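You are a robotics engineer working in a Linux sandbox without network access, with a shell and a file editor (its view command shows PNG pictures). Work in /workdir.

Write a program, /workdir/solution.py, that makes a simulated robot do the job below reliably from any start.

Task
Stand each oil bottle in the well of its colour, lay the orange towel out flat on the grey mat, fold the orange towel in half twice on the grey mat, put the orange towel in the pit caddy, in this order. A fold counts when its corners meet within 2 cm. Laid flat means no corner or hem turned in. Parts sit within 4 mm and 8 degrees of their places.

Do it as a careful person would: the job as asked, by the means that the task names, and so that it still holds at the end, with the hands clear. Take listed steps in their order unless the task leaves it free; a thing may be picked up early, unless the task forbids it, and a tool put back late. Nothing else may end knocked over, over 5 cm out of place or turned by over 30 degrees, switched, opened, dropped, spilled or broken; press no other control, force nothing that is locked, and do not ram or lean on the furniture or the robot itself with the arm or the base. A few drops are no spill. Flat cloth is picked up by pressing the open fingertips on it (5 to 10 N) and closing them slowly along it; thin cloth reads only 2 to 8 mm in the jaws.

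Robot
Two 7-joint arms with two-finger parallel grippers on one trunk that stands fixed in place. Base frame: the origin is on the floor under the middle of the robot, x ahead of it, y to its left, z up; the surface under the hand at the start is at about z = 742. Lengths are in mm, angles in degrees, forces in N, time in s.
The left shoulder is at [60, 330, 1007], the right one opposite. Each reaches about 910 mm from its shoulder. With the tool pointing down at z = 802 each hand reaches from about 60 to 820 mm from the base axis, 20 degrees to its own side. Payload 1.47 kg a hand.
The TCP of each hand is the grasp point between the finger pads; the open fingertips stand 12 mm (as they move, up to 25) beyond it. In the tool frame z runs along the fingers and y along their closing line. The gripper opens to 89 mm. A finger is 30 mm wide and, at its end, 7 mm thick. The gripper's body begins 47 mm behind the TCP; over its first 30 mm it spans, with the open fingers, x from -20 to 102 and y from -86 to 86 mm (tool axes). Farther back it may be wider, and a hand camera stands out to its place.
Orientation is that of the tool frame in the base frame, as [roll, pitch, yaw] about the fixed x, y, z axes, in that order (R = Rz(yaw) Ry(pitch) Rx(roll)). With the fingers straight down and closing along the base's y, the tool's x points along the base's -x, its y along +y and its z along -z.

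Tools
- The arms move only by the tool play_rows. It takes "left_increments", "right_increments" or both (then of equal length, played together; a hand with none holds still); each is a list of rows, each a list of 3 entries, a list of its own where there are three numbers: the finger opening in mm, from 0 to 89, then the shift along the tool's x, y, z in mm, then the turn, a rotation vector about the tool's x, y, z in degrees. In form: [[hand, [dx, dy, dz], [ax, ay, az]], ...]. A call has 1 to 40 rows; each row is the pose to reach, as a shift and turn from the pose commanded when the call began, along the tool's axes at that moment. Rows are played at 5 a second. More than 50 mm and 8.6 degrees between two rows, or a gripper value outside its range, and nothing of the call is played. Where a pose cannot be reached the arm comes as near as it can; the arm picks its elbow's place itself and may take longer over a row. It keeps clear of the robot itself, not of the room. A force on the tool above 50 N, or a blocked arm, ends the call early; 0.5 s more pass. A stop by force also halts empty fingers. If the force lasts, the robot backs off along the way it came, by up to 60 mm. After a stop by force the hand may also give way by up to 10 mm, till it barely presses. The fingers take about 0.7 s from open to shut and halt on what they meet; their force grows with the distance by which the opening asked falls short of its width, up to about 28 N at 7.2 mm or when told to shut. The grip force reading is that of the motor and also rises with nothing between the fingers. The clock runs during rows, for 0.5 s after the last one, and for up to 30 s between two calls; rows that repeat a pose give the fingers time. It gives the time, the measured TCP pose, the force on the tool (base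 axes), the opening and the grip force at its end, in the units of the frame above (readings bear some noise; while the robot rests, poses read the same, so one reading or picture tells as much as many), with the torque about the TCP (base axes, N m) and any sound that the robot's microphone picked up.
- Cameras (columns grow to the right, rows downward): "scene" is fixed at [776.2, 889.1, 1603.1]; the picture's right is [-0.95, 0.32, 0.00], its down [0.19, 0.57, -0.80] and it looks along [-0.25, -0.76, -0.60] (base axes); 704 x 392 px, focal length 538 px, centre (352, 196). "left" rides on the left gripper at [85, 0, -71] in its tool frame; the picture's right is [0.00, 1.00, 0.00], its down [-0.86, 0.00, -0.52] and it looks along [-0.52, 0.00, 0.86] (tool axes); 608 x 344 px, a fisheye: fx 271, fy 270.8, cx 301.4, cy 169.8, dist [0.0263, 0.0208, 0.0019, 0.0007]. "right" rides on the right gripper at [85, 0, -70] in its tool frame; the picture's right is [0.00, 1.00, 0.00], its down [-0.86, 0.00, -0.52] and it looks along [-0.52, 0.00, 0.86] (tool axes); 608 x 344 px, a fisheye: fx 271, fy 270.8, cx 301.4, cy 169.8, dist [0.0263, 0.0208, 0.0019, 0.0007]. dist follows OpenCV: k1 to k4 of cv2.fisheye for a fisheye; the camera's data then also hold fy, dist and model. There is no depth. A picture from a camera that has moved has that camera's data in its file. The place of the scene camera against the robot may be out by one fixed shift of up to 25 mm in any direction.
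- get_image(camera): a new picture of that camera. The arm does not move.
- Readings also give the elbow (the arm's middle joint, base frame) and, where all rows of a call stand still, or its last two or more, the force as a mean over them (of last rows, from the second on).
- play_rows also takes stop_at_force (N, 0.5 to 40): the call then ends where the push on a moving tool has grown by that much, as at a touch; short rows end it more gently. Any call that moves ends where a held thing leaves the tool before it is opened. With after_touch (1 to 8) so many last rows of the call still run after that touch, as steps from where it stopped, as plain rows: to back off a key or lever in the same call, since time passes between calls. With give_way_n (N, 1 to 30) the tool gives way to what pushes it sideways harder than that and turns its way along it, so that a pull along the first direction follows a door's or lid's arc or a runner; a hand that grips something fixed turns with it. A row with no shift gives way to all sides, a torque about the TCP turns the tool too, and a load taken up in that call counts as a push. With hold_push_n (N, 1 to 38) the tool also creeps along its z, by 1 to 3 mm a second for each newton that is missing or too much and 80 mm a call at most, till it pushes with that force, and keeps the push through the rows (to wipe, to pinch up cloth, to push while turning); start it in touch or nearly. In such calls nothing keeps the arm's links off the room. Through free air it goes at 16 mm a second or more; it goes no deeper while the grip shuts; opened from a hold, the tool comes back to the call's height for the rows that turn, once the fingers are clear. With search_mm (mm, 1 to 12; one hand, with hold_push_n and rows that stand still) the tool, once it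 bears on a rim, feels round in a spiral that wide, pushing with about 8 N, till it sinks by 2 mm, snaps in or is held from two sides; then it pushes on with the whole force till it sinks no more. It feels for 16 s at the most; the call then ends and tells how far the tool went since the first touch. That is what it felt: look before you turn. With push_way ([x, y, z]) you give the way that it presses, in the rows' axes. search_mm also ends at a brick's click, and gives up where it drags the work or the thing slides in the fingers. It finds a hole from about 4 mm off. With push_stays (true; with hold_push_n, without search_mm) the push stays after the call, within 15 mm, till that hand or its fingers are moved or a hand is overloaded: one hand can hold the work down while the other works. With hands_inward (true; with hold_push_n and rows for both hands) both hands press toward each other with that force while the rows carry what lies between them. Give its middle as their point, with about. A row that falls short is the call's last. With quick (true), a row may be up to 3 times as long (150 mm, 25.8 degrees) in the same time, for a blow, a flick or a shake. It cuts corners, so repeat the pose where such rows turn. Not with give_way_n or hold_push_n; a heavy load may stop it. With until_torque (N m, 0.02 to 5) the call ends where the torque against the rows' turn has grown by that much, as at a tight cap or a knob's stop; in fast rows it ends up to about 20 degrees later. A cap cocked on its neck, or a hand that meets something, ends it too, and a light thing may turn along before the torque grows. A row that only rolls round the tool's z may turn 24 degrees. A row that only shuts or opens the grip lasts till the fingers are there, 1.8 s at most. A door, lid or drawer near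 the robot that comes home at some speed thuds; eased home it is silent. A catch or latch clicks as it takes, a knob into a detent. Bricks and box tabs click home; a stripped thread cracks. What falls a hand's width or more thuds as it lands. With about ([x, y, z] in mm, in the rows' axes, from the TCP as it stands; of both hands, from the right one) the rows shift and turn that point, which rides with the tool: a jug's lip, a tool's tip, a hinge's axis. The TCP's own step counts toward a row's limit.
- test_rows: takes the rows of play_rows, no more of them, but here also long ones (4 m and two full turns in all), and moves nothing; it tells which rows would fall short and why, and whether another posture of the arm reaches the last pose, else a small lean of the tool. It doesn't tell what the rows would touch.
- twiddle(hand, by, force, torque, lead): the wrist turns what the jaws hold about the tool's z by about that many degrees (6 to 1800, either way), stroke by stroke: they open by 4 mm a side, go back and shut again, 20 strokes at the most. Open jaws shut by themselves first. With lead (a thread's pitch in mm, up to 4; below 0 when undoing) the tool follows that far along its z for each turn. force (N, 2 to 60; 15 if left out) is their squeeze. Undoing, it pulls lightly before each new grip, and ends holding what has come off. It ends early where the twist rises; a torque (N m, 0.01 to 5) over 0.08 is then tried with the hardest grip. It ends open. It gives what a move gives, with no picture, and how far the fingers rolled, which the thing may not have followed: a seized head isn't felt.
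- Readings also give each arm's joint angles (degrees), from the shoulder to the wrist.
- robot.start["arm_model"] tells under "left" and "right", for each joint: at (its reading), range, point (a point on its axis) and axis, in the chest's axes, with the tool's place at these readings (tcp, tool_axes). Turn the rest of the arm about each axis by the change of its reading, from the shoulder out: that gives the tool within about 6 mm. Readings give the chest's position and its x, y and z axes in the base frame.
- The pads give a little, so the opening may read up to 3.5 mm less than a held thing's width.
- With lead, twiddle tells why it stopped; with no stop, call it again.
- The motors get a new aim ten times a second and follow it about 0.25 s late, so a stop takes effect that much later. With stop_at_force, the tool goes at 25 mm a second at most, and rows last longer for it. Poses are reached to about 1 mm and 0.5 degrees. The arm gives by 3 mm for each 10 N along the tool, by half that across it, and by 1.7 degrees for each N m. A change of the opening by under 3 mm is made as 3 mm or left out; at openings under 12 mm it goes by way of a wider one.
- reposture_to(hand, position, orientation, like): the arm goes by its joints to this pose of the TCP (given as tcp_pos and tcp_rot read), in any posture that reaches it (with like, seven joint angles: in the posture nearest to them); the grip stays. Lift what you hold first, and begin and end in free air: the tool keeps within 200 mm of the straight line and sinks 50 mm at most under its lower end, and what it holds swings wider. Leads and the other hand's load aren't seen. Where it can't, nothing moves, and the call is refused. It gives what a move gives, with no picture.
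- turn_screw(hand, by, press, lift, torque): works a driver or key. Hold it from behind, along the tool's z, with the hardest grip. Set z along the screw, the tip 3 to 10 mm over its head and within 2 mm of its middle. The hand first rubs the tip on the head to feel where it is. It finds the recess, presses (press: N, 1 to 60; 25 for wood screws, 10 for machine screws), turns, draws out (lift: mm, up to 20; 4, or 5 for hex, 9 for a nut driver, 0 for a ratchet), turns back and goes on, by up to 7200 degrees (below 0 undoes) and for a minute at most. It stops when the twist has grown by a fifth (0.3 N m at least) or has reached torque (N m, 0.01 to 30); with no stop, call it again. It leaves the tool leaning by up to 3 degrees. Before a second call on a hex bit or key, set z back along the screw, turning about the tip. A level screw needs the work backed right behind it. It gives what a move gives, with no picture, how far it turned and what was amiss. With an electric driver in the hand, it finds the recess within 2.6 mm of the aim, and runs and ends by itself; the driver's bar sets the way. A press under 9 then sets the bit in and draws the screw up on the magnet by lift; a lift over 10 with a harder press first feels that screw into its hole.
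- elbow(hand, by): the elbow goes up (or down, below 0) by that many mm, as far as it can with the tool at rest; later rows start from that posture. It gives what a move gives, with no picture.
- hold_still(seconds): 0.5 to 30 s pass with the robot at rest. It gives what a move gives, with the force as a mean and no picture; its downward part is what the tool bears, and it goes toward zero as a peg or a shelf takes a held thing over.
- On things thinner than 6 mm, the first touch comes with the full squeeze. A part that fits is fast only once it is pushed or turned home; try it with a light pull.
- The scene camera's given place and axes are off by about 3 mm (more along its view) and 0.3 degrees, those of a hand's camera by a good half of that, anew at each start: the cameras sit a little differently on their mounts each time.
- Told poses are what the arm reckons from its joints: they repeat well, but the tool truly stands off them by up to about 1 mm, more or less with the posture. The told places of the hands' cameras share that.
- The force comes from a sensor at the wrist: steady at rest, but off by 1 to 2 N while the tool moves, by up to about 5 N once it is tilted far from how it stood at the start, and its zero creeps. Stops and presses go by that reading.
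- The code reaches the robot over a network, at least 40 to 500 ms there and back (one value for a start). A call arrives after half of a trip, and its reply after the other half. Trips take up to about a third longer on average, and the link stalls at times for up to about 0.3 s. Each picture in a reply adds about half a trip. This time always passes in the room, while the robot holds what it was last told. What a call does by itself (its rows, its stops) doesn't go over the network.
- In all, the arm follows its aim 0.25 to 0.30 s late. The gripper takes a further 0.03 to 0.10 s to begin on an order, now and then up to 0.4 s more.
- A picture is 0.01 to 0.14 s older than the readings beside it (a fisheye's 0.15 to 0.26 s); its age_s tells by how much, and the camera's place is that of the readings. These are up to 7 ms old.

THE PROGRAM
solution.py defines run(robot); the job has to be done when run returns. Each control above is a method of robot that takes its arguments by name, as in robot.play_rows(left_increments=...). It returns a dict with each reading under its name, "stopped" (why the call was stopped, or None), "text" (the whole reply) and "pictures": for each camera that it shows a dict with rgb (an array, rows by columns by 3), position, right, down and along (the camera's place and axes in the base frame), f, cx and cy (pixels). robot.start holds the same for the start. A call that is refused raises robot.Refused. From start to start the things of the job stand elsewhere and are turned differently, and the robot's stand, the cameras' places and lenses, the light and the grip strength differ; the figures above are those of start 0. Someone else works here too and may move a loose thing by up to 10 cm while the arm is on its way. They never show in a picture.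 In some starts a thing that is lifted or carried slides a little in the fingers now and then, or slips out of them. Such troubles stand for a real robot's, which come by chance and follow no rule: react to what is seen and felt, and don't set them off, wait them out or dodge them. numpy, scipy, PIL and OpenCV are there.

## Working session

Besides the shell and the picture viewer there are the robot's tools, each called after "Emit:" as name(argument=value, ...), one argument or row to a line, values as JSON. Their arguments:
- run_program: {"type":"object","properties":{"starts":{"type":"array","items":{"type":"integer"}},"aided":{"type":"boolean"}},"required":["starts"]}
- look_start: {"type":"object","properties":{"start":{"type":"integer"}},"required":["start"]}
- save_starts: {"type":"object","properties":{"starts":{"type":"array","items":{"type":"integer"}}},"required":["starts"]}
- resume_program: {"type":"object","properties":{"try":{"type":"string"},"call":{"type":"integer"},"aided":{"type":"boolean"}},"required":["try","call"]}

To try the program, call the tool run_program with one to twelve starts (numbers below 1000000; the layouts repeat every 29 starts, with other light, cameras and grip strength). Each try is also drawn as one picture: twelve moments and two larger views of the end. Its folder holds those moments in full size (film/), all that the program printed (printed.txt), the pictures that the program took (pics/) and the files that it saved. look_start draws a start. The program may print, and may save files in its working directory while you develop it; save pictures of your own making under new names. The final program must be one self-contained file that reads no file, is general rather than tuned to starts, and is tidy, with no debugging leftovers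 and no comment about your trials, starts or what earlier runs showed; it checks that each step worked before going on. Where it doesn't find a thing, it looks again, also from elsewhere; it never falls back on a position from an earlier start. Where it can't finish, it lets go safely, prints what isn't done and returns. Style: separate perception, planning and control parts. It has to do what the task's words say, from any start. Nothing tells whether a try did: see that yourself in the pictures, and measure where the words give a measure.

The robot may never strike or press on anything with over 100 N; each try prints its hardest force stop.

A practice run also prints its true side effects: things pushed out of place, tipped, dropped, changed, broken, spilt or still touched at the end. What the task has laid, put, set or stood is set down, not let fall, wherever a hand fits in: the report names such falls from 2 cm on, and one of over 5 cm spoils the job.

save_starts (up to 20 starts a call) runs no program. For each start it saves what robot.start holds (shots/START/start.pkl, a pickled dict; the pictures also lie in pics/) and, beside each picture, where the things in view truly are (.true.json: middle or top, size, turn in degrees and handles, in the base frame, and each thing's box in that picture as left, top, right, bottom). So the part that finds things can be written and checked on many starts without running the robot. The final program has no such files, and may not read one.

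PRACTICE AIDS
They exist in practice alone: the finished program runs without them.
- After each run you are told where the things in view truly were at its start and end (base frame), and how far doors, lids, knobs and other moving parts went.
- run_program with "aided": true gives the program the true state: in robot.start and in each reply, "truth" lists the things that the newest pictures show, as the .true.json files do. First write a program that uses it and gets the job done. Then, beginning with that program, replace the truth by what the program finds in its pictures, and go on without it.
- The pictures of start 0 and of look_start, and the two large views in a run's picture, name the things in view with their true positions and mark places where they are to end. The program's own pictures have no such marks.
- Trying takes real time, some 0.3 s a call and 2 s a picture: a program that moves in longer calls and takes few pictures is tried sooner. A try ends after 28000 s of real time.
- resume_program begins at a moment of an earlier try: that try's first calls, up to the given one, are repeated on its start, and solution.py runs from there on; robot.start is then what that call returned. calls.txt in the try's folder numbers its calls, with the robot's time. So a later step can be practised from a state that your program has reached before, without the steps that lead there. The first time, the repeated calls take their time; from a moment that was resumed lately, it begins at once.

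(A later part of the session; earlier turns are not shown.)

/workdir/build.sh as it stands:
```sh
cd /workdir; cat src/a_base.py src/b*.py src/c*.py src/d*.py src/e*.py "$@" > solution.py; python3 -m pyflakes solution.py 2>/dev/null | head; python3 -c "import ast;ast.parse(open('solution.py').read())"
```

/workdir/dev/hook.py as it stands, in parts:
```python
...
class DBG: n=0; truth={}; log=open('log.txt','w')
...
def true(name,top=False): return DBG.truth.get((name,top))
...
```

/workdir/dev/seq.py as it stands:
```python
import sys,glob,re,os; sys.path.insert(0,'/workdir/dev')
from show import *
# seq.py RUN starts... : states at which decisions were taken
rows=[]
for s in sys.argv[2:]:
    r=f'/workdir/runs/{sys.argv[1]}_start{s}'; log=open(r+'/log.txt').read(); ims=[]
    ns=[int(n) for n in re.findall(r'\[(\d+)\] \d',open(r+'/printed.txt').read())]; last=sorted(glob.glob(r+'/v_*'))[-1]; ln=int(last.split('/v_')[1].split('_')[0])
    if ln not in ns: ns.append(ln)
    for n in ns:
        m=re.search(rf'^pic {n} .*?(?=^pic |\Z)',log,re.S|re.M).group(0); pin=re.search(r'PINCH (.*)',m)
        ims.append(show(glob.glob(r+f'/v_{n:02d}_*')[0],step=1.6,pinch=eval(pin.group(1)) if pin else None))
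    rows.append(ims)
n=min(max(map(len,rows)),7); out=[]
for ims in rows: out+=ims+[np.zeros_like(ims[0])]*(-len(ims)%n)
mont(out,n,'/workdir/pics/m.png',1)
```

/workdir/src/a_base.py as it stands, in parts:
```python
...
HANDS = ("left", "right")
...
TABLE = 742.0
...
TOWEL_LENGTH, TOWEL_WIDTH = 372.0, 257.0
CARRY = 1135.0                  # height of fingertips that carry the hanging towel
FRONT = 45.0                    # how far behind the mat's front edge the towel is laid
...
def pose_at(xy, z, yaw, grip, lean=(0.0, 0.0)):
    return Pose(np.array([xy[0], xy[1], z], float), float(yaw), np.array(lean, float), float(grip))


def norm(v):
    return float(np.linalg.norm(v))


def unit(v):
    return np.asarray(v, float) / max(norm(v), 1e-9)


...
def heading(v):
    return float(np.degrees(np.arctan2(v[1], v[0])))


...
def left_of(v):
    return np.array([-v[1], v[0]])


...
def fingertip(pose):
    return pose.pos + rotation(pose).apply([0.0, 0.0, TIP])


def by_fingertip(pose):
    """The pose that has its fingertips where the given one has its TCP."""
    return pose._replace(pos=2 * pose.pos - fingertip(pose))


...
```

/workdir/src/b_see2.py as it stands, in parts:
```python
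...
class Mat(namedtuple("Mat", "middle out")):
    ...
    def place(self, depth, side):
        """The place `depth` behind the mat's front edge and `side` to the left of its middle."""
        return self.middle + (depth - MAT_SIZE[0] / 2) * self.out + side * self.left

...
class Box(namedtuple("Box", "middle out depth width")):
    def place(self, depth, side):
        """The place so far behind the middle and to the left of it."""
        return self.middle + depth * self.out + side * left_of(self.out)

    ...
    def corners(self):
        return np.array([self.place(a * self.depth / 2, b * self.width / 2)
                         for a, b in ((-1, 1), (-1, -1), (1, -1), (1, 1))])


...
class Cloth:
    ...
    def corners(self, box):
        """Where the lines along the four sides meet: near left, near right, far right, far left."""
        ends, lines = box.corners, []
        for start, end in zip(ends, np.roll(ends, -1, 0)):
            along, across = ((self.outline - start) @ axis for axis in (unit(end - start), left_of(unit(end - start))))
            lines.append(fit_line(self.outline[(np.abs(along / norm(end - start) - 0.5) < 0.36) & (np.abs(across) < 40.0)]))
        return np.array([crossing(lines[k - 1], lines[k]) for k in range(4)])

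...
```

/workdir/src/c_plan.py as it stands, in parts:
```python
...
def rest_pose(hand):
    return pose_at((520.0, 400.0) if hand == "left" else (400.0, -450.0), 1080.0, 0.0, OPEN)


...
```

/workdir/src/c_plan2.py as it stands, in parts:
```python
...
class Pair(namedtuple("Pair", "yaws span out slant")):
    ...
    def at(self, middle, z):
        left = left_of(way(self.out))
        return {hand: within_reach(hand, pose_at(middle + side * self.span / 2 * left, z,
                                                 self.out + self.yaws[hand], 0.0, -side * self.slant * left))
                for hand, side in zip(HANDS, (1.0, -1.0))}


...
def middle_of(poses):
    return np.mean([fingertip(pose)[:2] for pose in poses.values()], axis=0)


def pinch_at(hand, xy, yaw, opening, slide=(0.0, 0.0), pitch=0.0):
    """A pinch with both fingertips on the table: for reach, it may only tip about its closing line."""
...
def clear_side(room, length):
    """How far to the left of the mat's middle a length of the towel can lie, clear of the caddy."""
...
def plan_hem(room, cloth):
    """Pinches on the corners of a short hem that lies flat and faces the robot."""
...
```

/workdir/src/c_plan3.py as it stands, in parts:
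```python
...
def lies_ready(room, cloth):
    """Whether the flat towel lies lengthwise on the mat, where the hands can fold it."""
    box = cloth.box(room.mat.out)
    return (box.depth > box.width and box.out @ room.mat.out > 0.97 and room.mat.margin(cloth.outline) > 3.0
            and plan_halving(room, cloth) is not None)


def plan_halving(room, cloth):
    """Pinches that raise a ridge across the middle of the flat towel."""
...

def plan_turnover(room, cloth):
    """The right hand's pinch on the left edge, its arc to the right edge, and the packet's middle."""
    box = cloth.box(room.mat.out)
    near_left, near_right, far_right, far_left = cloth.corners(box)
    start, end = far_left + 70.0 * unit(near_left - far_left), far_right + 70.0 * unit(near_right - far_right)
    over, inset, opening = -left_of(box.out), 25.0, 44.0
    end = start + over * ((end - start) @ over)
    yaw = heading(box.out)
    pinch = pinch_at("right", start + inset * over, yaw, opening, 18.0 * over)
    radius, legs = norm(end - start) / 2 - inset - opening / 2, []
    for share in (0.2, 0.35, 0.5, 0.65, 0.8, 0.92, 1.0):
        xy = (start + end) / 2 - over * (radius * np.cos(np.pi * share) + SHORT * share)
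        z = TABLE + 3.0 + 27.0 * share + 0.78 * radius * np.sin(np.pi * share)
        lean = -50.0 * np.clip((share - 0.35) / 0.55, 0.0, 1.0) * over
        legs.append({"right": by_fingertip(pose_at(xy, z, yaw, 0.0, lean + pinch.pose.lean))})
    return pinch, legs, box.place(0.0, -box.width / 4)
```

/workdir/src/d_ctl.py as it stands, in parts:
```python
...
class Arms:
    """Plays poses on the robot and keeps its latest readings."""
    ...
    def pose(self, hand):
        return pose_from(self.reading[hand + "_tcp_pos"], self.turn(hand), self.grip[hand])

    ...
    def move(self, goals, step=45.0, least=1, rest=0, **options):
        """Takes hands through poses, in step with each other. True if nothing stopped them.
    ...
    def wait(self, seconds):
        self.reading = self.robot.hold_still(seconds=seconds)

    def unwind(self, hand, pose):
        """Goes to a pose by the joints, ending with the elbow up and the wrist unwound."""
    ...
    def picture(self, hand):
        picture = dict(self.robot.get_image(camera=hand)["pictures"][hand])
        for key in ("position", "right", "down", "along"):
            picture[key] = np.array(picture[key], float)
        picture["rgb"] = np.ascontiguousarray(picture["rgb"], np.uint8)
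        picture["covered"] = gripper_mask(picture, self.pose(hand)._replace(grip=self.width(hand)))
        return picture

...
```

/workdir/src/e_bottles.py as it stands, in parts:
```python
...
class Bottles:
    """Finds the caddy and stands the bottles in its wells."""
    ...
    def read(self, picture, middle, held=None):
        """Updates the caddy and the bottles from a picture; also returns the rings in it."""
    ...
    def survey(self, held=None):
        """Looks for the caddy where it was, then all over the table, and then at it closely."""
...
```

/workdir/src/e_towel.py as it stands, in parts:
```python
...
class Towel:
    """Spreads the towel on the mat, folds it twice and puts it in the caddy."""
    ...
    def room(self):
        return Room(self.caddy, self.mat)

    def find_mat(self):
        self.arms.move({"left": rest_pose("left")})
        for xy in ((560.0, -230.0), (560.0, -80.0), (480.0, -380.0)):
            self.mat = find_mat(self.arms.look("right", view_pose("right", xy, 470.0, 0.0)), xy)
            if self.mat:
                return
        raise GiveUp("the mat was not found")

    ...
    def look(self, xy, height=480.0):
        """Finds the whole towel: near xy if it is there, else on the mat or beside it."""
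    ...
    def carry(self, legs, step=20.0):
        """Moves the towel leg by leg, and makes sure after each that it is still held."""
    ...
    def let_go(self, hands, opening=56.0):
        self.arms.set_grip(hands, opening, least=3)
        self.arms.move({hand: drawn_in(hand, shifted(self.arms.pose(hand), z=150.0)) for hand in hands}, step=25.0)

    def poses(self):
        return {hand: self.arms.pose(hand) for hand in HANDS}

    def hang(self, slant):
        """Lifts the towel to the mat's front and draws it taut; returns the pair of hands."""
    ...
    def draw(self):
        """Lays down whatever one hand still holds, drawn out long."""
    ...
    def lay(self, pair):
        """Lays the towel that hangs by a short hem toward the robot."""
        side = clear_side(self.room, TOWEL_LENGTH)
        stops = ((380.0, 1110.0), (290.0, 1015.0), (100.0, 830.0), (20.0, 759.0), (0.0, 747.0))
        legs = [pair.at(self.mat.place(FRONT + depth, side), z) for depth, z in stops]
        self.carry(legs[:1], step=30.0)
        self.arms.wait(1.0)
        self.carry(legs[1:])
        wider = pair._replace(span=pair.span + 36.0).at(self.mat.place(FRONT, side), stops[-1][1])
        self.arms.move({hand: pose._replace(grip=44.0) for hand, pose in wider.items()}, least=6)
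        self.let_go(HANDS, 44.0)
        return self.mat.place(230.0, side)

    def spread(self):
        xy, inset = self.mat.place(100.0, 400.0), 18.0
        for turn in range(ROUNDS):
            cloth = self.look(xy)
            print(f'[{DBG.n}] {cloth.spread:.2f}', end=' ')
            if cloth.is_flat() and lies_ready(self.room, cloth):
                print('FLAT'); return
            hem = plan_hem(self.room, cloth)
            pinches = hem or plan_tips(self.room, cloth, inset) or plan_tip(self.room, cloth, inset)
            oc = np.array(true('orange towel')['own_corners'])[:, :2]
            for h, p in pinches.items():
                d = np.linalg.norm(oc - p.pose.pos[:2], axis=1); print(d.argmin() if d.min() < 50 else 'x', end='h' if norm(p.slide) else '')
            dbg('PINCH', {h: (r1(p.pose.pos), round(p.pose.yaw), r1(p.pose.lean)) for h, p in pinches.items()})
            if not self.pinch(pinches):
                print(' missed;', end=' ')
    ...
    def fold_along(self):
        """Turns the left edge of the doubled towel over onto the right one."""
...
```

```bash
cd /workdir && python3 - <<'E'
import re
p='src/c_plan3.py'; s=open(p).read()
i=s.index('def plan_turnover')
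s=s[:i]+'''def plan_out_and_back(room, pair):
    """Legs that lay half of the hanging towel away from the robot, and legs that bring its hem back over it."""
    side = clear_side(room, TOWEL_LENGTH / 2 + 60.0)
    out = ((-8.0, CARRY - TABLE), (-8.0, 370.0), (82.0, 278.0), (192.0, 173.0))
    back = ((130.0, 140.0), (60.0, 85.0), (30.0, 40.0), (14.0, 6.0))
    return ([pair.at(room.mat.place(FRONT + 10.0 + depth, side), TABLE + z) for depth, z in out],
            [pair.at(room.mat.place(FRONT + 10.0 + depth, side - SHIFT), TABLE + z) for depth, z in back])


def plan_turnover(room, cloth):
    """The right hand's pinch on the left edge, its arc to the right edge, and the packet's middle."""
    box = cloth.box(room.mat.out)
    near_left, near_right, far_right, far_left = cloth.corners(box)
    start, end = near_left + ALONG * unit(far_left - near_left), near_right + ALONG * unit(far_right - near_right)
    over, inset, opening = unit(unit(near_right - near_left) + unit(far_right - far_left)), INSET, 44.0
    end = start + over * ((end - start) @ over)
    yaw = heading(left_of(over))
    pinch = pinch_at("right", start + inset * over, yaw, opening, 18.0 * over)
    radius, legs = norm(end - start) / 2 - inset - opening / 2, []
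    for share in (0.2, 0.35, 0.5, 0.65, 0.8, 0.92, 1.0):
        xy = (start + end) / 2 - over * (radius * np.cos(np.pi * share) + SHORT * share)
        z = TABLE + 3.0 + 27.0 * share + 0.78 * radius * np.sin(np.pi * share)
        lean = -50.0 * np.clip((share - 0.35) / 0.55, 0.0, 1.0) * over
        legs.append({"right": by_fingertip(pose_at(xy, z, yaw, 0.0, lean + pinch.pose.lean))})
    return pinch, legs, box.place(0.0, -box.width / 4)
'''
s=s.replace('''            and plan_halving(room, cloth) is not None)''','''            and plan_hem(room, cloth) is not None)''')
open(p,'w').write(s)
p='src/e_towel.py'; s=open(p).read()
s=s.replace('''        stops = ((380.0, 1110.0), (290.0, 1015.0), (100.0, 830.0), (20.0, 759.0), (0.0, 747.0))
        legs = [pair.at(self.mat.place(FRONT + depth, side), z) for depth, z in stops]
        self.carry(legs[:1], step=30.0)
        self.arms.wait(1.0)
        self.carry(legs[1:])
        wider = pair._replace(span=pair.span + 36.0).at(self.mat.place(FRONT, side), stops[-1][1])
        self.arms.move({hand: pose._replace(grip=44.0) for hand, pose in wider.items()}, least=6)
        self.let_go(HANDS, 44.0)
        return self.mat.place(230.0, side)
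''','''        stops = ((385.0, CARRY), (385.0, 1112.0), (290.0, 1019.0), (100.0, 835.0), (20.0, 761.0), (0.0, 747.0))
        legs = [pair.at(self.mat.place(FRONT + depth, side), z) for depth, z in stops]
        self.carry(legs[:1], step=30.0)
        self.arms.wait(1.0)
        self.carry(legs[1:])
        self.smooth_out(pair, legs[-1])
        return self.mat.place(230.0, side)

    def smooth_out(self, pair, poses):
        """Opens the hands on the hem that they have laid, each toward its own corner."""
        wider = pair._replace(span=pair.span + 36.0).at(middle_of(poses), fingertip(poses["left"])[2])
        self.arms.move({hand: pose._replace(grip=44.0) for hand, pose in wider.items()}, least=6)
        self.let_go(HANDS, 44.0)

    def fold_back(self):
        if not self.pinch(plan_hem(self.room, self.cloth)):
            raise Slipped
        pair = self.hang(0.0)
        out, back = plan_out_and_back(self.room, pair)
        self.carry(out[:1])
        self.arms.wait(1.5)
        self.carry(out[1:])
        self.carry(back[:2])
        self.arms.wait(0.5)
        for h in HANDS: self.arms.picture(h)
        self.carry(back[2:], step=10.0)
        self.smooth_out(pair, back[-1])
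        return middle_of(back[-1]) + 80.0 * self.mat.out
''')
s=s.replace("def spread(self):\n        xy, inset = self.mat.place(100.0, 400.0), 18.0","def spread(self, xy):\n        inset = 18.0")
s=s.replace("print('FLAT'); return","print('FLAT'); return True")
open(p,'w').write(s)
E
cat > dev/e41.py <<'E'
ROUNDS=10; SHIFT=10.; SHORT=4.; ALONG=70.; INSET=40.
def cs(): return np.array(true('orange towel')['own_corners'],float)
def iv(v): return '(%s)'%','.join('%d'%round(x) for x in v)
def size(T):
    box=T.cloth.box(T.mat.out); return f'[{DBG.n}] {box.depth:.0f}x{box.width:.0f}'
def run(robot):
    global SHIFT,SHORT,INSET
    A=Arms(robot)
    A.unwind('right',rest_pose('right')); A.unwind('left',rest_pose('left'))
    B=Bottles(A); B.survey()
    T=Towel(A,B.caddy); T.find_mat(); xy=T.mat.place(100.,400.)
    for rep in range(2):
        if not T.spread(xy): return
        INSET=(40.,34.)[rep]
        c=cs(); o=sorted(range(4),key=lambda i:c[i,0]); C,Bq=sorted(o[:2],key=lambda i:-c[i,1]); D,Aq=sorted(o[2:],key=lambda i:-c[i,1])
        try:
            T.look(T.fold_back(),380.); c=cs()
            print('F1',size(T),'C-D',iv(c[C]-c[D]),'B-A',iv(c[Bq]-c[Aq]),end=' ')
            xy=T.fold_along(); T.look(xy,330.); c=cs()
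            print('F2',size(T),'B',iv(c[Bq]-c[Aq]),'C',iv(c[C]-c[Aq]),'D',iv(c[D]-c[Aq]),'max',round(max(norm((a-b)[:2]) for a,b in combinations(c,2))))
        except Slipped:
            print('SLIP'); xy=T.draw()
E
sh build.sh dev/e41.py dev/hook.py
```

```text
(no output)
```

Emit:
run_program(
  starts=[1,3,9,11,12,20],
  aided=true,
)

```text
start 1: the program ran to its end; ended at 679 s after 318 calls; force stops 0; side effects: none; picture: runs/041_start1/film.png
truly, at the start (base frame, mm): pit caddy middle [631.0, 4.0, 761.0], turned -166.0 degrees; green capped oil middle [564.0, 41.0, 793.0], turned -166.0 degrees; yellow capped oil middle [673.0, 68.0, 792.0], turned -166.0 degrees; red capped oil middle [603.0, -1.0, 793.0], turned -166.0 degrees; blue capped oil middle [618.0, 55.0, 792.0], turned -166.0 degrees; purple capped oil middle [658.0, 13.0, 793.0], turned -166.0 degrees; orange towel middle [323.0, 154.0, 762.0], its own corners [[334.0, 143.0, 743.0], [412.0, 199.0, 751.0], [356.0, 238.0, 776.0], [361.0, 19.0, 743.0]], 25% lying open; grey mat top [465.0, -255.0, 741.0], turned 90.0 degrees; pit caddy top [636.0, -16.0, 745.0], turned 14.0 degrees; red tape gun middle [624.0, 302.0, 769.0], turned 10.0 degrees; brown spares carton right bottom flap middle [499.0, 465.0, 744.0], turned to -0.0 degrees (shut 90.0, open 0.0); brown spares carton back bottom flap middle [495.0, 495.0, 751.0], turned to 0.0 degrees (shut 90.0, open 0.0); brown spares carton right wall middle [582.0, 465.0, 744.0], turned to 2.0 degrees (shut 90.0, open 0.0); brown spares carton back wall middle [582.0, 495.0, 751.0], turned to 178.0 degrees (shut 90.0, open 0.0)
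truly, at the end (base frame, mm): pit caddy middle [631.0, 4.0, 761.0], turned -166.0 degrees; green capped oil middle [564.0, 41.0, 793.0], turned -166.0 degrees; yellow capped oil middle [673.0, 68.0, 792.0], turned -166.0 degrees; red capped oil middle [603.0, -1.0, 793.0], turned -166.0 degrees; blue capped oil middle [618.0, 55.0, 792.0], turned -166.0 degrees; purple capped oil middle [658.0, 13.0, 793.0], turned -166.0 degrees; orange towel middle [358.0, -245.0, 756.0], its own corners [[294.0, -292.0, 800.0], [312.0, -296.0, 744.0], [271.0, -321.0, 746.0], [260.0, -288.0, 759.0]], 28% lying open; grey mat top [465.0, -255.0, 741.0], turned 90.0 degrees; pit caddy top [636.0, -16.0, 745.0], turned 14.0 degrees; red tape gun middle [624.0, 302.0, 769.0], turned 10.0 degrees; folded club t-shirt middle [345.0, -605.0, 771.0], turned -89.0 degrees; folded club t-shirt middle [355.0, -601.0, 750.0], turned -91.0 degrees
truly, parts that move: brown spares carton right bottom flap turns from 90 (shut) to 0 (open) degrees: -0 at the start, -0 to -0 on the way, -0 at the end; brown spares carton back bottom flap turns from 90 (shut) to 0 (open) degrees: 0 at the start, 0 to 0 on the way, 0 at the end; brown spares carton right wall turns from 90 (shut) to 0 (open) degrees: 2 at the start, 2 to 2 on the way, 2 at the end; brown spares carton back wall turns from 90 (shut) to 0 (open) degrees: 178 at the start, 178 to 178 on the way, 178 at the end; brown spares carton back top flap turns from 90 (shut) to 0 (open) degrees: 0 at the start, 0 to 0 on the way, 0 at the end; brown spares carton front bottom flap turns from 90 (shut) to 0 (open) degrees: 0 at the start, 0 to 0 on the way, 0 at the end; brown spares carton right top flap turns from 90 (shut) to 0 (open) degrees: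 -0 at the start, -0 to -0 on the way, -0 at the end
[4] 0.25 xh3h(9,7) 225; [5] 0.45 0h3(4,8) 291; [6] 0.63 1h2h(7,10) 270; [7] 0.70 0h1(4,6) 151; [8] 0.70 01h(7,8) 150; [9] 0.56 01h(7,11) 151; [10] 0.57 0h1h(12,6) 209; [11] 0.77 3h2h(4,4)H 185; [12] 1.00 FLAT
F1 [15] 224x275 C-D (-75,-23,-8) B-A (-41,-16,1) (6)F2 [16] 219x265 B (-41,-16,1) C (-48,-1,24) D (20,243,8) max 266
[17] 0.43 03(7,8) 320; [18] 0.57 01(16,4) 169; [19] 0.70 3h2h(7,4)H 184; [20] 0.99 FLAT
F1 [23] 193x282 C-D (-54,-32,0) B-A (-41,-25,2) (12)F2 [24] 200x149 B (-41,-25,2) C (-52,8,15) D (-18,4,56) max 53

start 3: the program ran to its end; ended at 646 s after 292 calls; force stops 0; side effects: none; picture: runs/041_start3/film.png
truly, at the start (base frame, mm): pit caddy middle [639.0, 53.0, 760.0], turned -87.0 degrees; green capped oil middle [590.0, -5.0, 791.0], turned -87.0 degrees; yellow capped oil middle [584.0, 106.0, 791.0], turned -87.0 degrees; red capped oil middle [639.0, 25.0, 791.0], turned -87.0 degrees; blue capped oil middle [587.0, 51.0, 791.0], turned -87.0 degrees; purple capped oil middle [636.0, 81.0, 791.0], turned -87.0 degrees; orange towel middle [344.0, 18.0, 761.0], its own corners [[342.0, -12.0, 743.0], [445.0, 57.0, 749.0], [400.0, 90.0, 757.0], [358.0, -112.0, 766.0]], 28% lying open; grey mat top [515.0, -305.0, 741.0], turned 90.0 degrees; pit caddy top [659.0, 54.0, 744.0], turned 93.0 degrees; red tape gun middle [674.0, 252.0, 769.0], turned 10.0 degrees; brown spares carton right bottom flap middle [549.0, 415.0, 744.0], turned to -0.0 degrees (shut 90.0, open 0.0); brown spares carton back bottom flap middle [545.0, 445.0, 751.0], turned to 0.0 degrees (shut 90.0, open 0.0); brown spares carton right wall middle [632.0, 415.0, 744.0], turned to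 2.0 degrees (shut 90.0, open 0.0); brown spares carton back wall middle [632.0, 445.0, 751.0], turned to 178.0 degrees (shut 90.0, open 0.0); brown spares carton back top flap middle [718.0, 445.0, 751.0], turned to 0.0 degrees (shut 90.0, open 0.0); brown spares carton front bottom flap middle [545.0, 585.0, 742.0], turned to 0.0 degrees (shut 90.0, open 0.0)
truly, at the end (base frame, mm): pit caddy middle [639.0, 53.0, 760.0], turned -87.0 degrees; green capped oil middle [590.0, -5.0, 791.0], turned -87.0 degrees; yellow capped oil middle [584.0, 106.0, 791.0], turned -87.0 degrees; red capped oil middle [639.0, 25.0, 791.0], turned -87.0 degrees; blue capped oil middle [587.0, 51.0, 791.0], turned -87.0 degrees; purple capped oil middle [636.0, 81.0, 791.0], turned -87.0 degrees; orange towel middle [551.0, -312.0, 749.0], its own corners [[496.0, -138.0, 756.0], [385.0, -181.0, 745.0], [587.0, -494.0, 745.0], [629.0, -476.0, 751.0]], 63% lying open; grey mat top [515.0, -305.0, 741.0], turned 90.0 degrees; pit caddy top [659.0, 54.0, 744.0], turned 93.0 degrees; brown spares carton back bottom flap middle [545.0, 445.0, 751.0], turned to 0.0 degrees (shut 90.0, open 0.0); brown spares carton right bottom flap middle [549.0, 415.0, 744.0], turned to -0.0 degrees (shut 90.0, open 0.0); brown spares carton back wall middle [632.0, 445.0, 751.0], turned to 178.0 degrees (shut 90.0, open 0.0); brown spares carton right wall middle [632.0, 415.0, 744.0], turned to 2.0 degrees (shut 90.0, open 0.0); red tape gun middle [674.0, 252.0, 769.0], turned 10.0 degrees; brown spares carton front bottom flap middle [545.0, 585.0, 742.0], turned to 0.0 degrees (shut 90.0, open 0.0); brown spares carton back top flap middle [718.0, 445.0, 751.0], turned to 0.0 degrees (shut 90.0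, open 0.0)
truly, parts that move: brown spares carton right bottom flap turns from 90 (shut) to 0 (open) degrees: -0 at the start, -0 to -0 on the way, -0 at the end; brown spares carton back bottom flap turns from 90 (shut) to 0 (open) degrees: 0 at the start, 0 to 0 on the way, 0 at the end; brown spares carton right wall turns from 90 (shut) to 0 (open) degrees: 2 at the start, 2 to 2 on the way, 2 at the end; brown spares carton back wall turns from 90 (shut) to 0 (open) degrees: 178 at the start, 178 to 178 on the way, 178 at the end; brown spares carton back top flap turns from 90 (shut) to 0 (open) degrees: 0 at the start, 0 to 0 on the way, 0 at the end; brown spares carton front bottom flap turns from 90 (shut) to 0 (open) degrees: 0 at the start, 0 to 0 on the way, 0 at the end
[4] 0.26 xh3(8,8) 206; [5] 0.44 1h0h(4,4)H 192; [6] 0.98 FLAT
F1 [9] 215x262 C-D (-59,-8,0) B-A (-50,1,-3) (8)F2 [10] 214x163 B (-51,1,-1) C (-51,79,10) D (0,106,28) max 117
[11] 0.28 0hx(4,9) 162; [12] 0.46 12h(7,6) 306; [13] 0.53 0h3h(4,4) 316; [14] 0.66 1h2h(7,4) 306; [15] 0.66 0h3(6,8) 326; [16] 0.55 1h2h(8,12) 320; [17] 0.49 0h3h(6,7) 318; [18] 0.57 xh3h(10,7) 305; [19] 0.58 1h2h(11,8) 321; [20] 0.51 0h3h(11,9) 320; 0.63 False

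start 9: the program ran to its end; ended at 730 s after 333 calls; force stops 0; side effects: none; picture: runs/041_start9/film.png
truly, at the start (base frame, mm): pit caddy middle [708.0, 249.0, 760.0], turned -87.0 degrees; green capped oil middle [658.0, 191.0, 791.0], turned -87.0 degrees; yellow capped oil middle [653.0, 303.0, 791.0], turned -87.0 degrees; red capped oil middle [707.0, 221.0, 791.0], turned -87.0 degrees; blue capped oil middle [656.0, 247.0, 791.0], turned -87.0 degrees; purple capped oil middle [704.0, 277.0, 791.0], turned -87.0 degrees; orange towel middle [366.0, 283.0, 760.0], its own corners [[375.0, 234.0, 743.0], [443.0, 348.0, 747.0], [383.0, 374.0, 758.0], [446.0, 166.0, 744.0]], 28% lying open; grey mat top [565.0, -105.0, 741.0], turned 90.0 degrees; pit caddy top [728.0, 250.0, 744.0], turned 93.0 degrees; brown spares carton right bottom flap middle [600.0, 615.0, 744.0], turned to -0.0 degrees (shut 90.0, open 0.0); brown spares carton back bottom flap middle [596.0, 645.0, 751.0], turned to 0.0 degrees (shut 90.0, open 0.0); red tape gun middle [724.0, 452.0, 769.0], turned 10.0 degrees; brown spares carton right wall middle [682.0, 615.0, 744.0], turned to 2.0 degrees (shut 90.0, open 0.0); brown spares carton back wall middle [682.0, 645.0, 751.0], turned to 178.0 degrees (shut 90.0, open 0.0); brown spares carton front bottom flap middle [596.0, 785.0, 742.0], turned to 0.0 degrees (shut 90.0, open 0.0); brown spares carton back top flap middle [768.0, 645.0, 751.0], turned to 0.0 degrees (shut 90.0, open 0.0)
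truly, at the end (base frame, mm): pit caddy middle [708.0, 249.0, 760.0], turned -87.0 degrees; green capped oil middle [658.0, 191.0, 791.0], turned -87.0 degrees; yellow capped oil middle [653.0, 303.0, 791.0], turned -87.0 degrees; red capped oil middle [707.0, 221.0, 791.0], turned -87.0 degrees; blue capped oil middle [656.0, 247.0, 791.0], turned -87.0 degrees; purple capped oil middle [704.0, 277.0, 791.0], turned -87.0 degrees; orange towel middle [545.0, -60.0, 750.0], its own corners [[407.0, 78.0, 751.0], [418.0, -144.0, 744.0], [597.0, -86.0, 773.0], [623.0, 20.0, 749.0]], 62% lying open; grey mat top [565.0, -105.0, 741.0], turned 90.0 degrees; pit caddy top [728.0, 250.0, 744.0], turned 93.0 degrees; red tape gun middle [724.0, 452.0, 769.0], turned 10.0 degrees; brown spares carton right bottom flap middle [600.0, 615.0, 744.0], turned to -0.0 degrees (shut 90.0, open 0.0); brown spares carton back bottom flap middle [596.0, 645.0, 751.0], turned to 0.0 degrees (shut 90.0, open 0.0); brown spares carton right wall middle [682.0, 615.0, 744.0], turned to 2.0 degrees (shut 90.0, open 0.0); brown spares carton back wall middle [682.0, 645.0, 751.0], turned to 178.0 degrees (shut 90.0, open 0.0)
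truly, parts that move: brown spares carton right bottom flap turns from 90 (shut) to 0 (open) degrees: -0 at the start, -0 to -0 on the way, -0 at the end; brown spares carton back bottom flap turns from 90 (shut) to 0 (open) degrees: 0 at the start, 0 to 0 on the way, 0 at the end; brown spares carton right wall turns from 90 (shut) to 0 (open) degrees: 2 at the start, 2 to 2 on the way, 2 at the end; brown spares carton back wall turns from 90 (shut) to 0 (open) degrees: 178 at the start, 178 to 178 on the way, 178 at the end; brown spares carton front bottom flap turns from 90 (shut) to 0 (open) degrees: 0 at the start, 0 to 0 on the way, 0 at the end; brown spares carton back top flap turns from 90 (shut) to 0 (open) degrees: 0 at the start, 0 to 0 on the way, 0 at the end; brown spares carton right top flap turns from 90 (shut) to 0 (open) degrees: -0 at the start, -0 to -0 on the way, -0 at the end
[4] 0.27 13(7,6) 393; [5] 0.55 10h(3,4) 203; [6] 0.80 2h3h(4,4)H 181; [7] 0.96 2h3h(4,5)H 177; [8] 0.97 FLAT
F1 [11] 227x270 C-D (-56,-4,1) B-A (-89,13,1) (10)F2 [12] 230x172 B (-95,13,3) C (-88,17,17) D (-34,94,31) max 101
[13] 0.30 2xh(8,6) 186; [14] 0.39 1hx(6,8) 126; [15] 0.42 1x(3,9) 260; [17] 0.60 1xh(2,8) 252; [18] 0.63 12h(8,4) 271; [19] 0.62 3h2(4,8) 143; [20] 0.73 3h0h(8,6) 246; [21] 0.63 1h0(5,8) 143; [22] 0.57 1h2h(8,4) 249; [23] 0.72 3h2(4,8) 160; 0.61 False

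start 11: the program ran to its end; ended at 657 s after 307 calls; force stops 0; side effects: none; picture: runs/041_start11/film.png
truly, at the start (base frame, mm): pit caddy middle [742.0, 153.0, 760.0], turned -91.0 degrees; green capped oil middle [689.0, 98.0, 791.0], turned -91.0 degrees; yellow capped oil middle [691.0, 210.0, 791.0], turned -91.0 degrees; red capped oil middle [740.0, 125.0, 791.0], turned -91.0 degrees; blue capped oil middle [690.0, 154.0, 791.0], turned -91.0 degrees; purple capped oil middle [741.0, 181.0, 791.0], turned -91.0 degrees; orange towel middle [460.0, 227.0, 763.0], its own corners [[470.0, 221.0, 743.0], [546.0, 291.0, 763.0], [486.0, 316.0, 791.0], [509.0, 102.0, 743.0]], 26% lying open; grey mat top [615.0, -205.0, 741.0], turned 90.0 degrees; pit caddy top [762.0, 152.0, 744.0], turned 89.0 degrees; brown spares carton right bottom flap middle [650.0, 515.0, 744.0], turned to -0.0 degrees (shut 90.0, open 0.0); brown spares carton back bottom flap middle [646.0, 545.0, 751.0], turned to 0.0 degrees (shut 90.0, open 0.0)
truly, at the end (base frame, mm): pit caddy middle [742.0, 153.0, 760.0], turned -91.0 degrees; green capped oil middle [689.0, 98.0, 791.0], turned -91.0 degrees; yellow capped oil middle [691.0, 210.0, 791.0], turned -91.0 degrees; red capped oil middle [740.0, 125.0, 791.0], turned -91.0 degrees; blue capped oil middle [690.0, 154.0, 791.0], turned -91.0 degrees; purple capped oil middle [741.0, 181.0, 791.0], turned -91.0 degrees; orange towel middle [659.0, -174.0, 749.0], its own corners [[610.0, -38.0, 749.0], [547.0, -13.0, 744.0], [682.0, -358.0, 746.0], [748.0, -335.0, 752.0]], 60% lying open; grey mat top [615.0, -205.0, 741.0], turned 90.0 degrees; pit caddy top [762.0, 152.0, 744.0],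 turned 89.0 degrees; brown spares carton right bottom flap middle [650.0, 515.0, 744.0], turned to -0.0 degrees (shut 90.0, open 0.0); brown spares carton back bottom flap middle [646.0, 545.0, 751.0], turned to 0.0 degrees (shut 90.0, open 0.0); brown spares carton right wall middle [732.0, 515.0, 744.0], turned to 2.0 degrees (shut 90.0, open 0.0); brown spares carton back wall middle [732.0, 545.0, 751.0], turned to 178.0 degrees (shut 90.0, open 0.0); red tape gun middle [774.0, 352.0, 769.0], turned 10.0 degrees
truly, parts that move: brown spares carton right bottom flap turns from 90 (shut) to 0 (open) degrees: -0 at the start, -0 to -0 on the way, -0 at the end; brown spares carton back bottom flap turns from 90 (shut) to 0 (open) degrees: 0 at the start, 0 to 0 on the way, 0 at the end; brown spares carton right wall turns from 90 (shut) to 0 (open) degrees: 2 at the start, 2 to 2 on the way, 2 at the end; brown spares carton back wall turns from 90 (shut) to 0 (open) degrees: 178 at the start, 178 to 178 on the way, 178 at the end
[4] 0.26 xh3h(10,7) 222; [5] 0.48 2h3h(6,5) 177; [6] 0.73 1h0h(5,4)H 192; [7] 0.98 FLAT
F1 [10] 208x267 C-D (-42,-23,-3) B-A (-40,-10,0) (8)F2 [11] 209x149 B (-41,-9,0) C (-34,-1,19) D (-4,94,30) max 109
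[12] 0.24 1hx(4,9) 281; [13] 0.56 1h2h(5,4) 289; [14] 0.59 0h3h(6,4) 303; [15] 0.61 1h2(9,8) 324; [16] 0.43 0h3h(7,9) 321; [17] 0.34 0h3(4,5) 330; [18] 0.69 1h2h(5,4) 307; [19] 0.69 0h3(5,8) 326; [20] 0.56 1h2h(8,12) 319; [21] 0.49 0h3(7,7) 302; 0.57 False

start 12: the program ran to its end; ended at 639 s after 273 calls; force stops 0; side effects: none; picture: runs/041_start12/film.png
truly, at the start (base frame, mm): pit caddy middle [643.0, -43.0, 761.0], turned -139.0 degrees; green capped oil middle [567.0, -40.0, 793.0], turned -139.0 degrees; yellow capped oil middle [651.0, 34.0, 792.0], turned -139.0 degrees; red capped oil middle [621.0, -59.0, 793.0], turned -139.0 degrees; blue capped oil middle [609.0, -3.0, 792.0], turned -139.0 degrees; purple capped oil middle [663.0, -22.0, 793.0], turned -139.0 degrees; orange towel middle [338.0, 22.0, 760.0], its own corners [[349.0, 4.0, 743.0], [429.0, 90.0, 749.0], [346.0, 116.0, 756.0], [374.0, -113.0, 744.0]], 28% lying open; grey mat top [515.0, -305.0, 741.0], turned 90.0 degrees; pit caddy top [656.0, -58.0, 745.0], turned 41.0 degrees
truly, at the end (base frame, mm): pit caddy middle [643.0, -43.0, 761.0], turned -139.0 degrees; green capped oil middle [567.0, -40.0, 793.0], turned -139.0 degrees; yellow capped oil middle [651.0, 34.0, 792.0], turned -139.0 degrees; red capped oil middle [621.0, -59.0, 793.0], turned -139.0 degrees; blue capped oil middle [609.0, -3.0, 792.0], turned -139.0 degrees; purple capped oil middle [663.0, -22.0, 793.0], turned -139.0 degrees; orange towel middle [557.0, -297.0, 750.0], its own corners [[674.0, -433.0, 750.0], [617.0, -471.0, 745.0], [412.0, -157.0, 744.0], [485.0, -123.0, 759.0]], 58% lying open; grey mat top [515.0, -305.0, 741.0], turned 90.0 degrees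; pit caddy top [656.0, -58.0, 745.0], turned 41.0 degrees; brown spares carton back bottom flap middle [545.0, 445.0, 751.0], turned to 0.0 degrees (shut 90.0, open 0.0); brown spares carton right bottom flap middle [549.0, 415.0, 744.0], turned to -0.0 degrees (shut 90.0, open 0.0); brown spares carton back wall middle [632.0, 445.0, 751.0], turned to 178.0 degrees (shut 90.0, open 0.0); brown spares carton right wall middle [632.0, 415.0, 744.0], turned to 2.0 degrees (shut 90.0, open 0.0); red tape gun middle [674.0, 252.0, 769.0], turned 10.0 degrees; brown spares carton front bottom flap middle [545.0, 585.0, 742.0], turned to 0.0 degrees (shut 90.0, open 0.0); brown spares carton back top flap middle [718.0, 445.0, 751.0], turned to 0.0 degrees (shut 90.0, open 0.0)
truly, parts that move: brown spares carton back bottom flap turns from 90 (shut) to 0 (open) degrees: 0 at the start, 0 to 0 on the way, 0 at the end; brown spares carton right bottom flap turns from 90 (shut) to 0 (open) degrees: -0 at the start, -0 to -0 on the way, -0 at the end; brown spares carton back wall turns from 90 (shut) to 0 (open) degrees: 178 at the start, 178 to 178 on the way, 178 at the end; brown spares carton right wall turns from 90 (shut) to 0 (open) degrees: 2 at the start, 2 to 2 on the way, 2 at the end; brown spares carton front bottom flap turns from 90 (shut) to 0 (open) degrees: 0 at the start, 0 to 0 on the way, 0 at the end; brown spares carton back top flap turns from 90 (shut) to 0 (open) degrees: 0 at the start, 0 to 0 on the way, 0 at the end
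[4] 0.27 xh3(6,9) 202; [5] 0.67 1h0h(6,4)H 192; [6] 1.01 FLAT
F1 [9] 210x267 C-D (-49,-22,0) B-A (-50,-9,0) (7)F2 [10] 216x257 B (-51,-9,0) C (-49,46,29) D (-10,248,0) max 260
[11] 0.41 2h0h missed; [12] 0.41 20h missed; [13] 0.40 20h(6,4) 305; [14] 0.76 3h0h(4,4) 322; [15] 0.68 2h1h(7,7) 315; [16] 0.71 3h0h(5,9) 332; [17] 0.57 3h0h(6,8) 318; [18] 0.59 xh0h(9,8) 316; [19] 0.67 2h1h(6,6) 316; [20] 0.73 3h0(6,8) 344; 0.59 False

start 20: the program ran to its end; ended at 427 s after 194 calls; force stops 0; side effects: none; picture: runs/041_start20/film.png
truly, at the start (base frame, mm): pit caddy middle [588.0, 262.0, 760.0], turned -90.0 degrees; green capped oil middle [536.0, 206.0, 791.0], turned -90.0 degrees; yellow capped oil middle [536.0, 318.0, 791.0], turned -90.0 degrees; red capped oil middle [586.0, 234.0, 791.0], turned -90.0 degrees; blue capped oil middle [536.0, 262.0, 791.0], turned -90.0 degrees; purple capped oil middle [586.0, 290.0, 791.0], turned -90.0 degrees; orange towel middle [258.0, 333.0, 761.0], its own corners [[263.0, 304.0, 743.0], [362.0, 354.0, 746.0], [317.0, 398.0, 755.0], [260.0, 205.0, 771.0]], 29% lying open; grey mat top [465.0, -105.0, 741.0], turned 90.0 degrees; pit caddy top [608.0, 262.0, 744.0], turned 90.0 degrees; brown spares carton right bottom flap middle [500.0, 615.0, 744.0], turned to -0.0 degrees (shut 90.0, open 0.0); brown spares carton back bottom flap middle [496.0, 645.0, 751.0], turned to 0.0 degrees (shut 90.0, open 0.0); red tape gun middle [624.0, 452.0, 769.0], turned 10.0 degrees; brown spares carton right wall middle [582.0, 615.0, 744.0], turned to 2.0 degrees (shut 90.0, open 0.0); brown spares carton back wall middle [582.0, 645.0, 751.0], turned to 178.0 degrees (shut 90.0, open 0.0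)
truly, at the end (base frame, mm): pit caddy middle [588.0, 262.0, 760.0], turned -90.0 degrees; green capped oil middle [536.0, 206.0, 791.0], turned -90.0 degrees; yellow capped oil middle [536.0, 318.0, 791.0], turned -90.0 degrees; red capped oil middle [586.0, 234.0, 791.0], turned -90.0 degrees; blue capped oil middle [536.0, 262.0, 791.0], turned -90.0 degrees; purple capped oil middle [586.0, 290.0, 791.0], turned -90.0 degrees; orange towel middle [471.0, -69.0, 752.0], its own corners [[446.0, 75.0, 750.0], [317.0, 77.0, 748.0], [445.0, -232.0, 744.0], [584.0, -239.0, 746.0]], 53% lying open; grey mat top [465.0, -105.0, 741.0], turned 90.0 degrees; pit caddy top [608.0, 262.0, 744.0], turned 90.0 degrees; red tape gun middle [624.0, 452.0, 769.0], turned 10.0 degrees; brown spares carton right bottom flap middle [500.0, 615.0, 744.0], turned to -0.0 degrees (shut 90.0, open 0.0); brown spares carton right wall middle [582.0, 615.0, 744.0], turned to 2.0 degrees (shut 90.0, open 0.0); brown spares carton back bottom flap middle [496.0, 645.0, 751.0], turned to 0.0 degrees (shut 90.0, open 0.0); brown spares carton back wall middle [582.0, 645.0, 751.0], turned to 178.0 degrees (shut 90.0, open 0.0); brown spares carton right top flap middle [664.0, 615.0, 744.0], turned to -0.0 degrees (shut 90.0, open 0.0); brown spares carton back top flap middle [668.0, 645.0, 751.0], turned to 0.0 degrees (shut 90.0, open 0.0)
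truly, parts that move: brown spares carton right bottom flap turns from 90 (shut) to 0 (open) degrees: -0 at the start, -0 to -0 on the way, -0 at the end; brown spares carton back bottom flap turns from 90 (shut) to 0 (open) degrees: 0 at the start, 0 to 0 on the way, 0 at the end; brown spares carton right wall turns from 90 (shut) to 0 (open) degrees: 2 at the start, 2 to 2 on the way, 2 at the end; brown spares carton back wall turns from 90 (shut) to 0 (open) degrees: 178 at the start, 178 to 178 on the way, 178 at the end; brown spares carton back top flap turns from 90 (shut) to 0 (open) degrees: 0 at the start, 0 to 0 on the way, 0 at the end; brown spares carton right top flap turns from 90 (shut) to 0 (open) degrees: -0 at the start, -0 to -0 on the way, -0 at the end
[5] 0.28 x3(11,6) 192; [6] 0.25 23h(13,4) 182; [7] 0.21 13h(7,9) 198; [8] 0.31 2h3h missed; [9] 0.32 23h(9,4) 163; [10] 0.28 2h3h(7,7) 179; [11] 0.31 xxh(9,8) 216; [12] 0.31 23h(12,7) 187; [13] 0.30 xxh(9,12) 204; [14] 0.37 0h3(5,6) 314; 0.53 False
```

```bash
cd /workdir && python3 dev/seq.py 041 3 12 20
```

```text
(no output)
```

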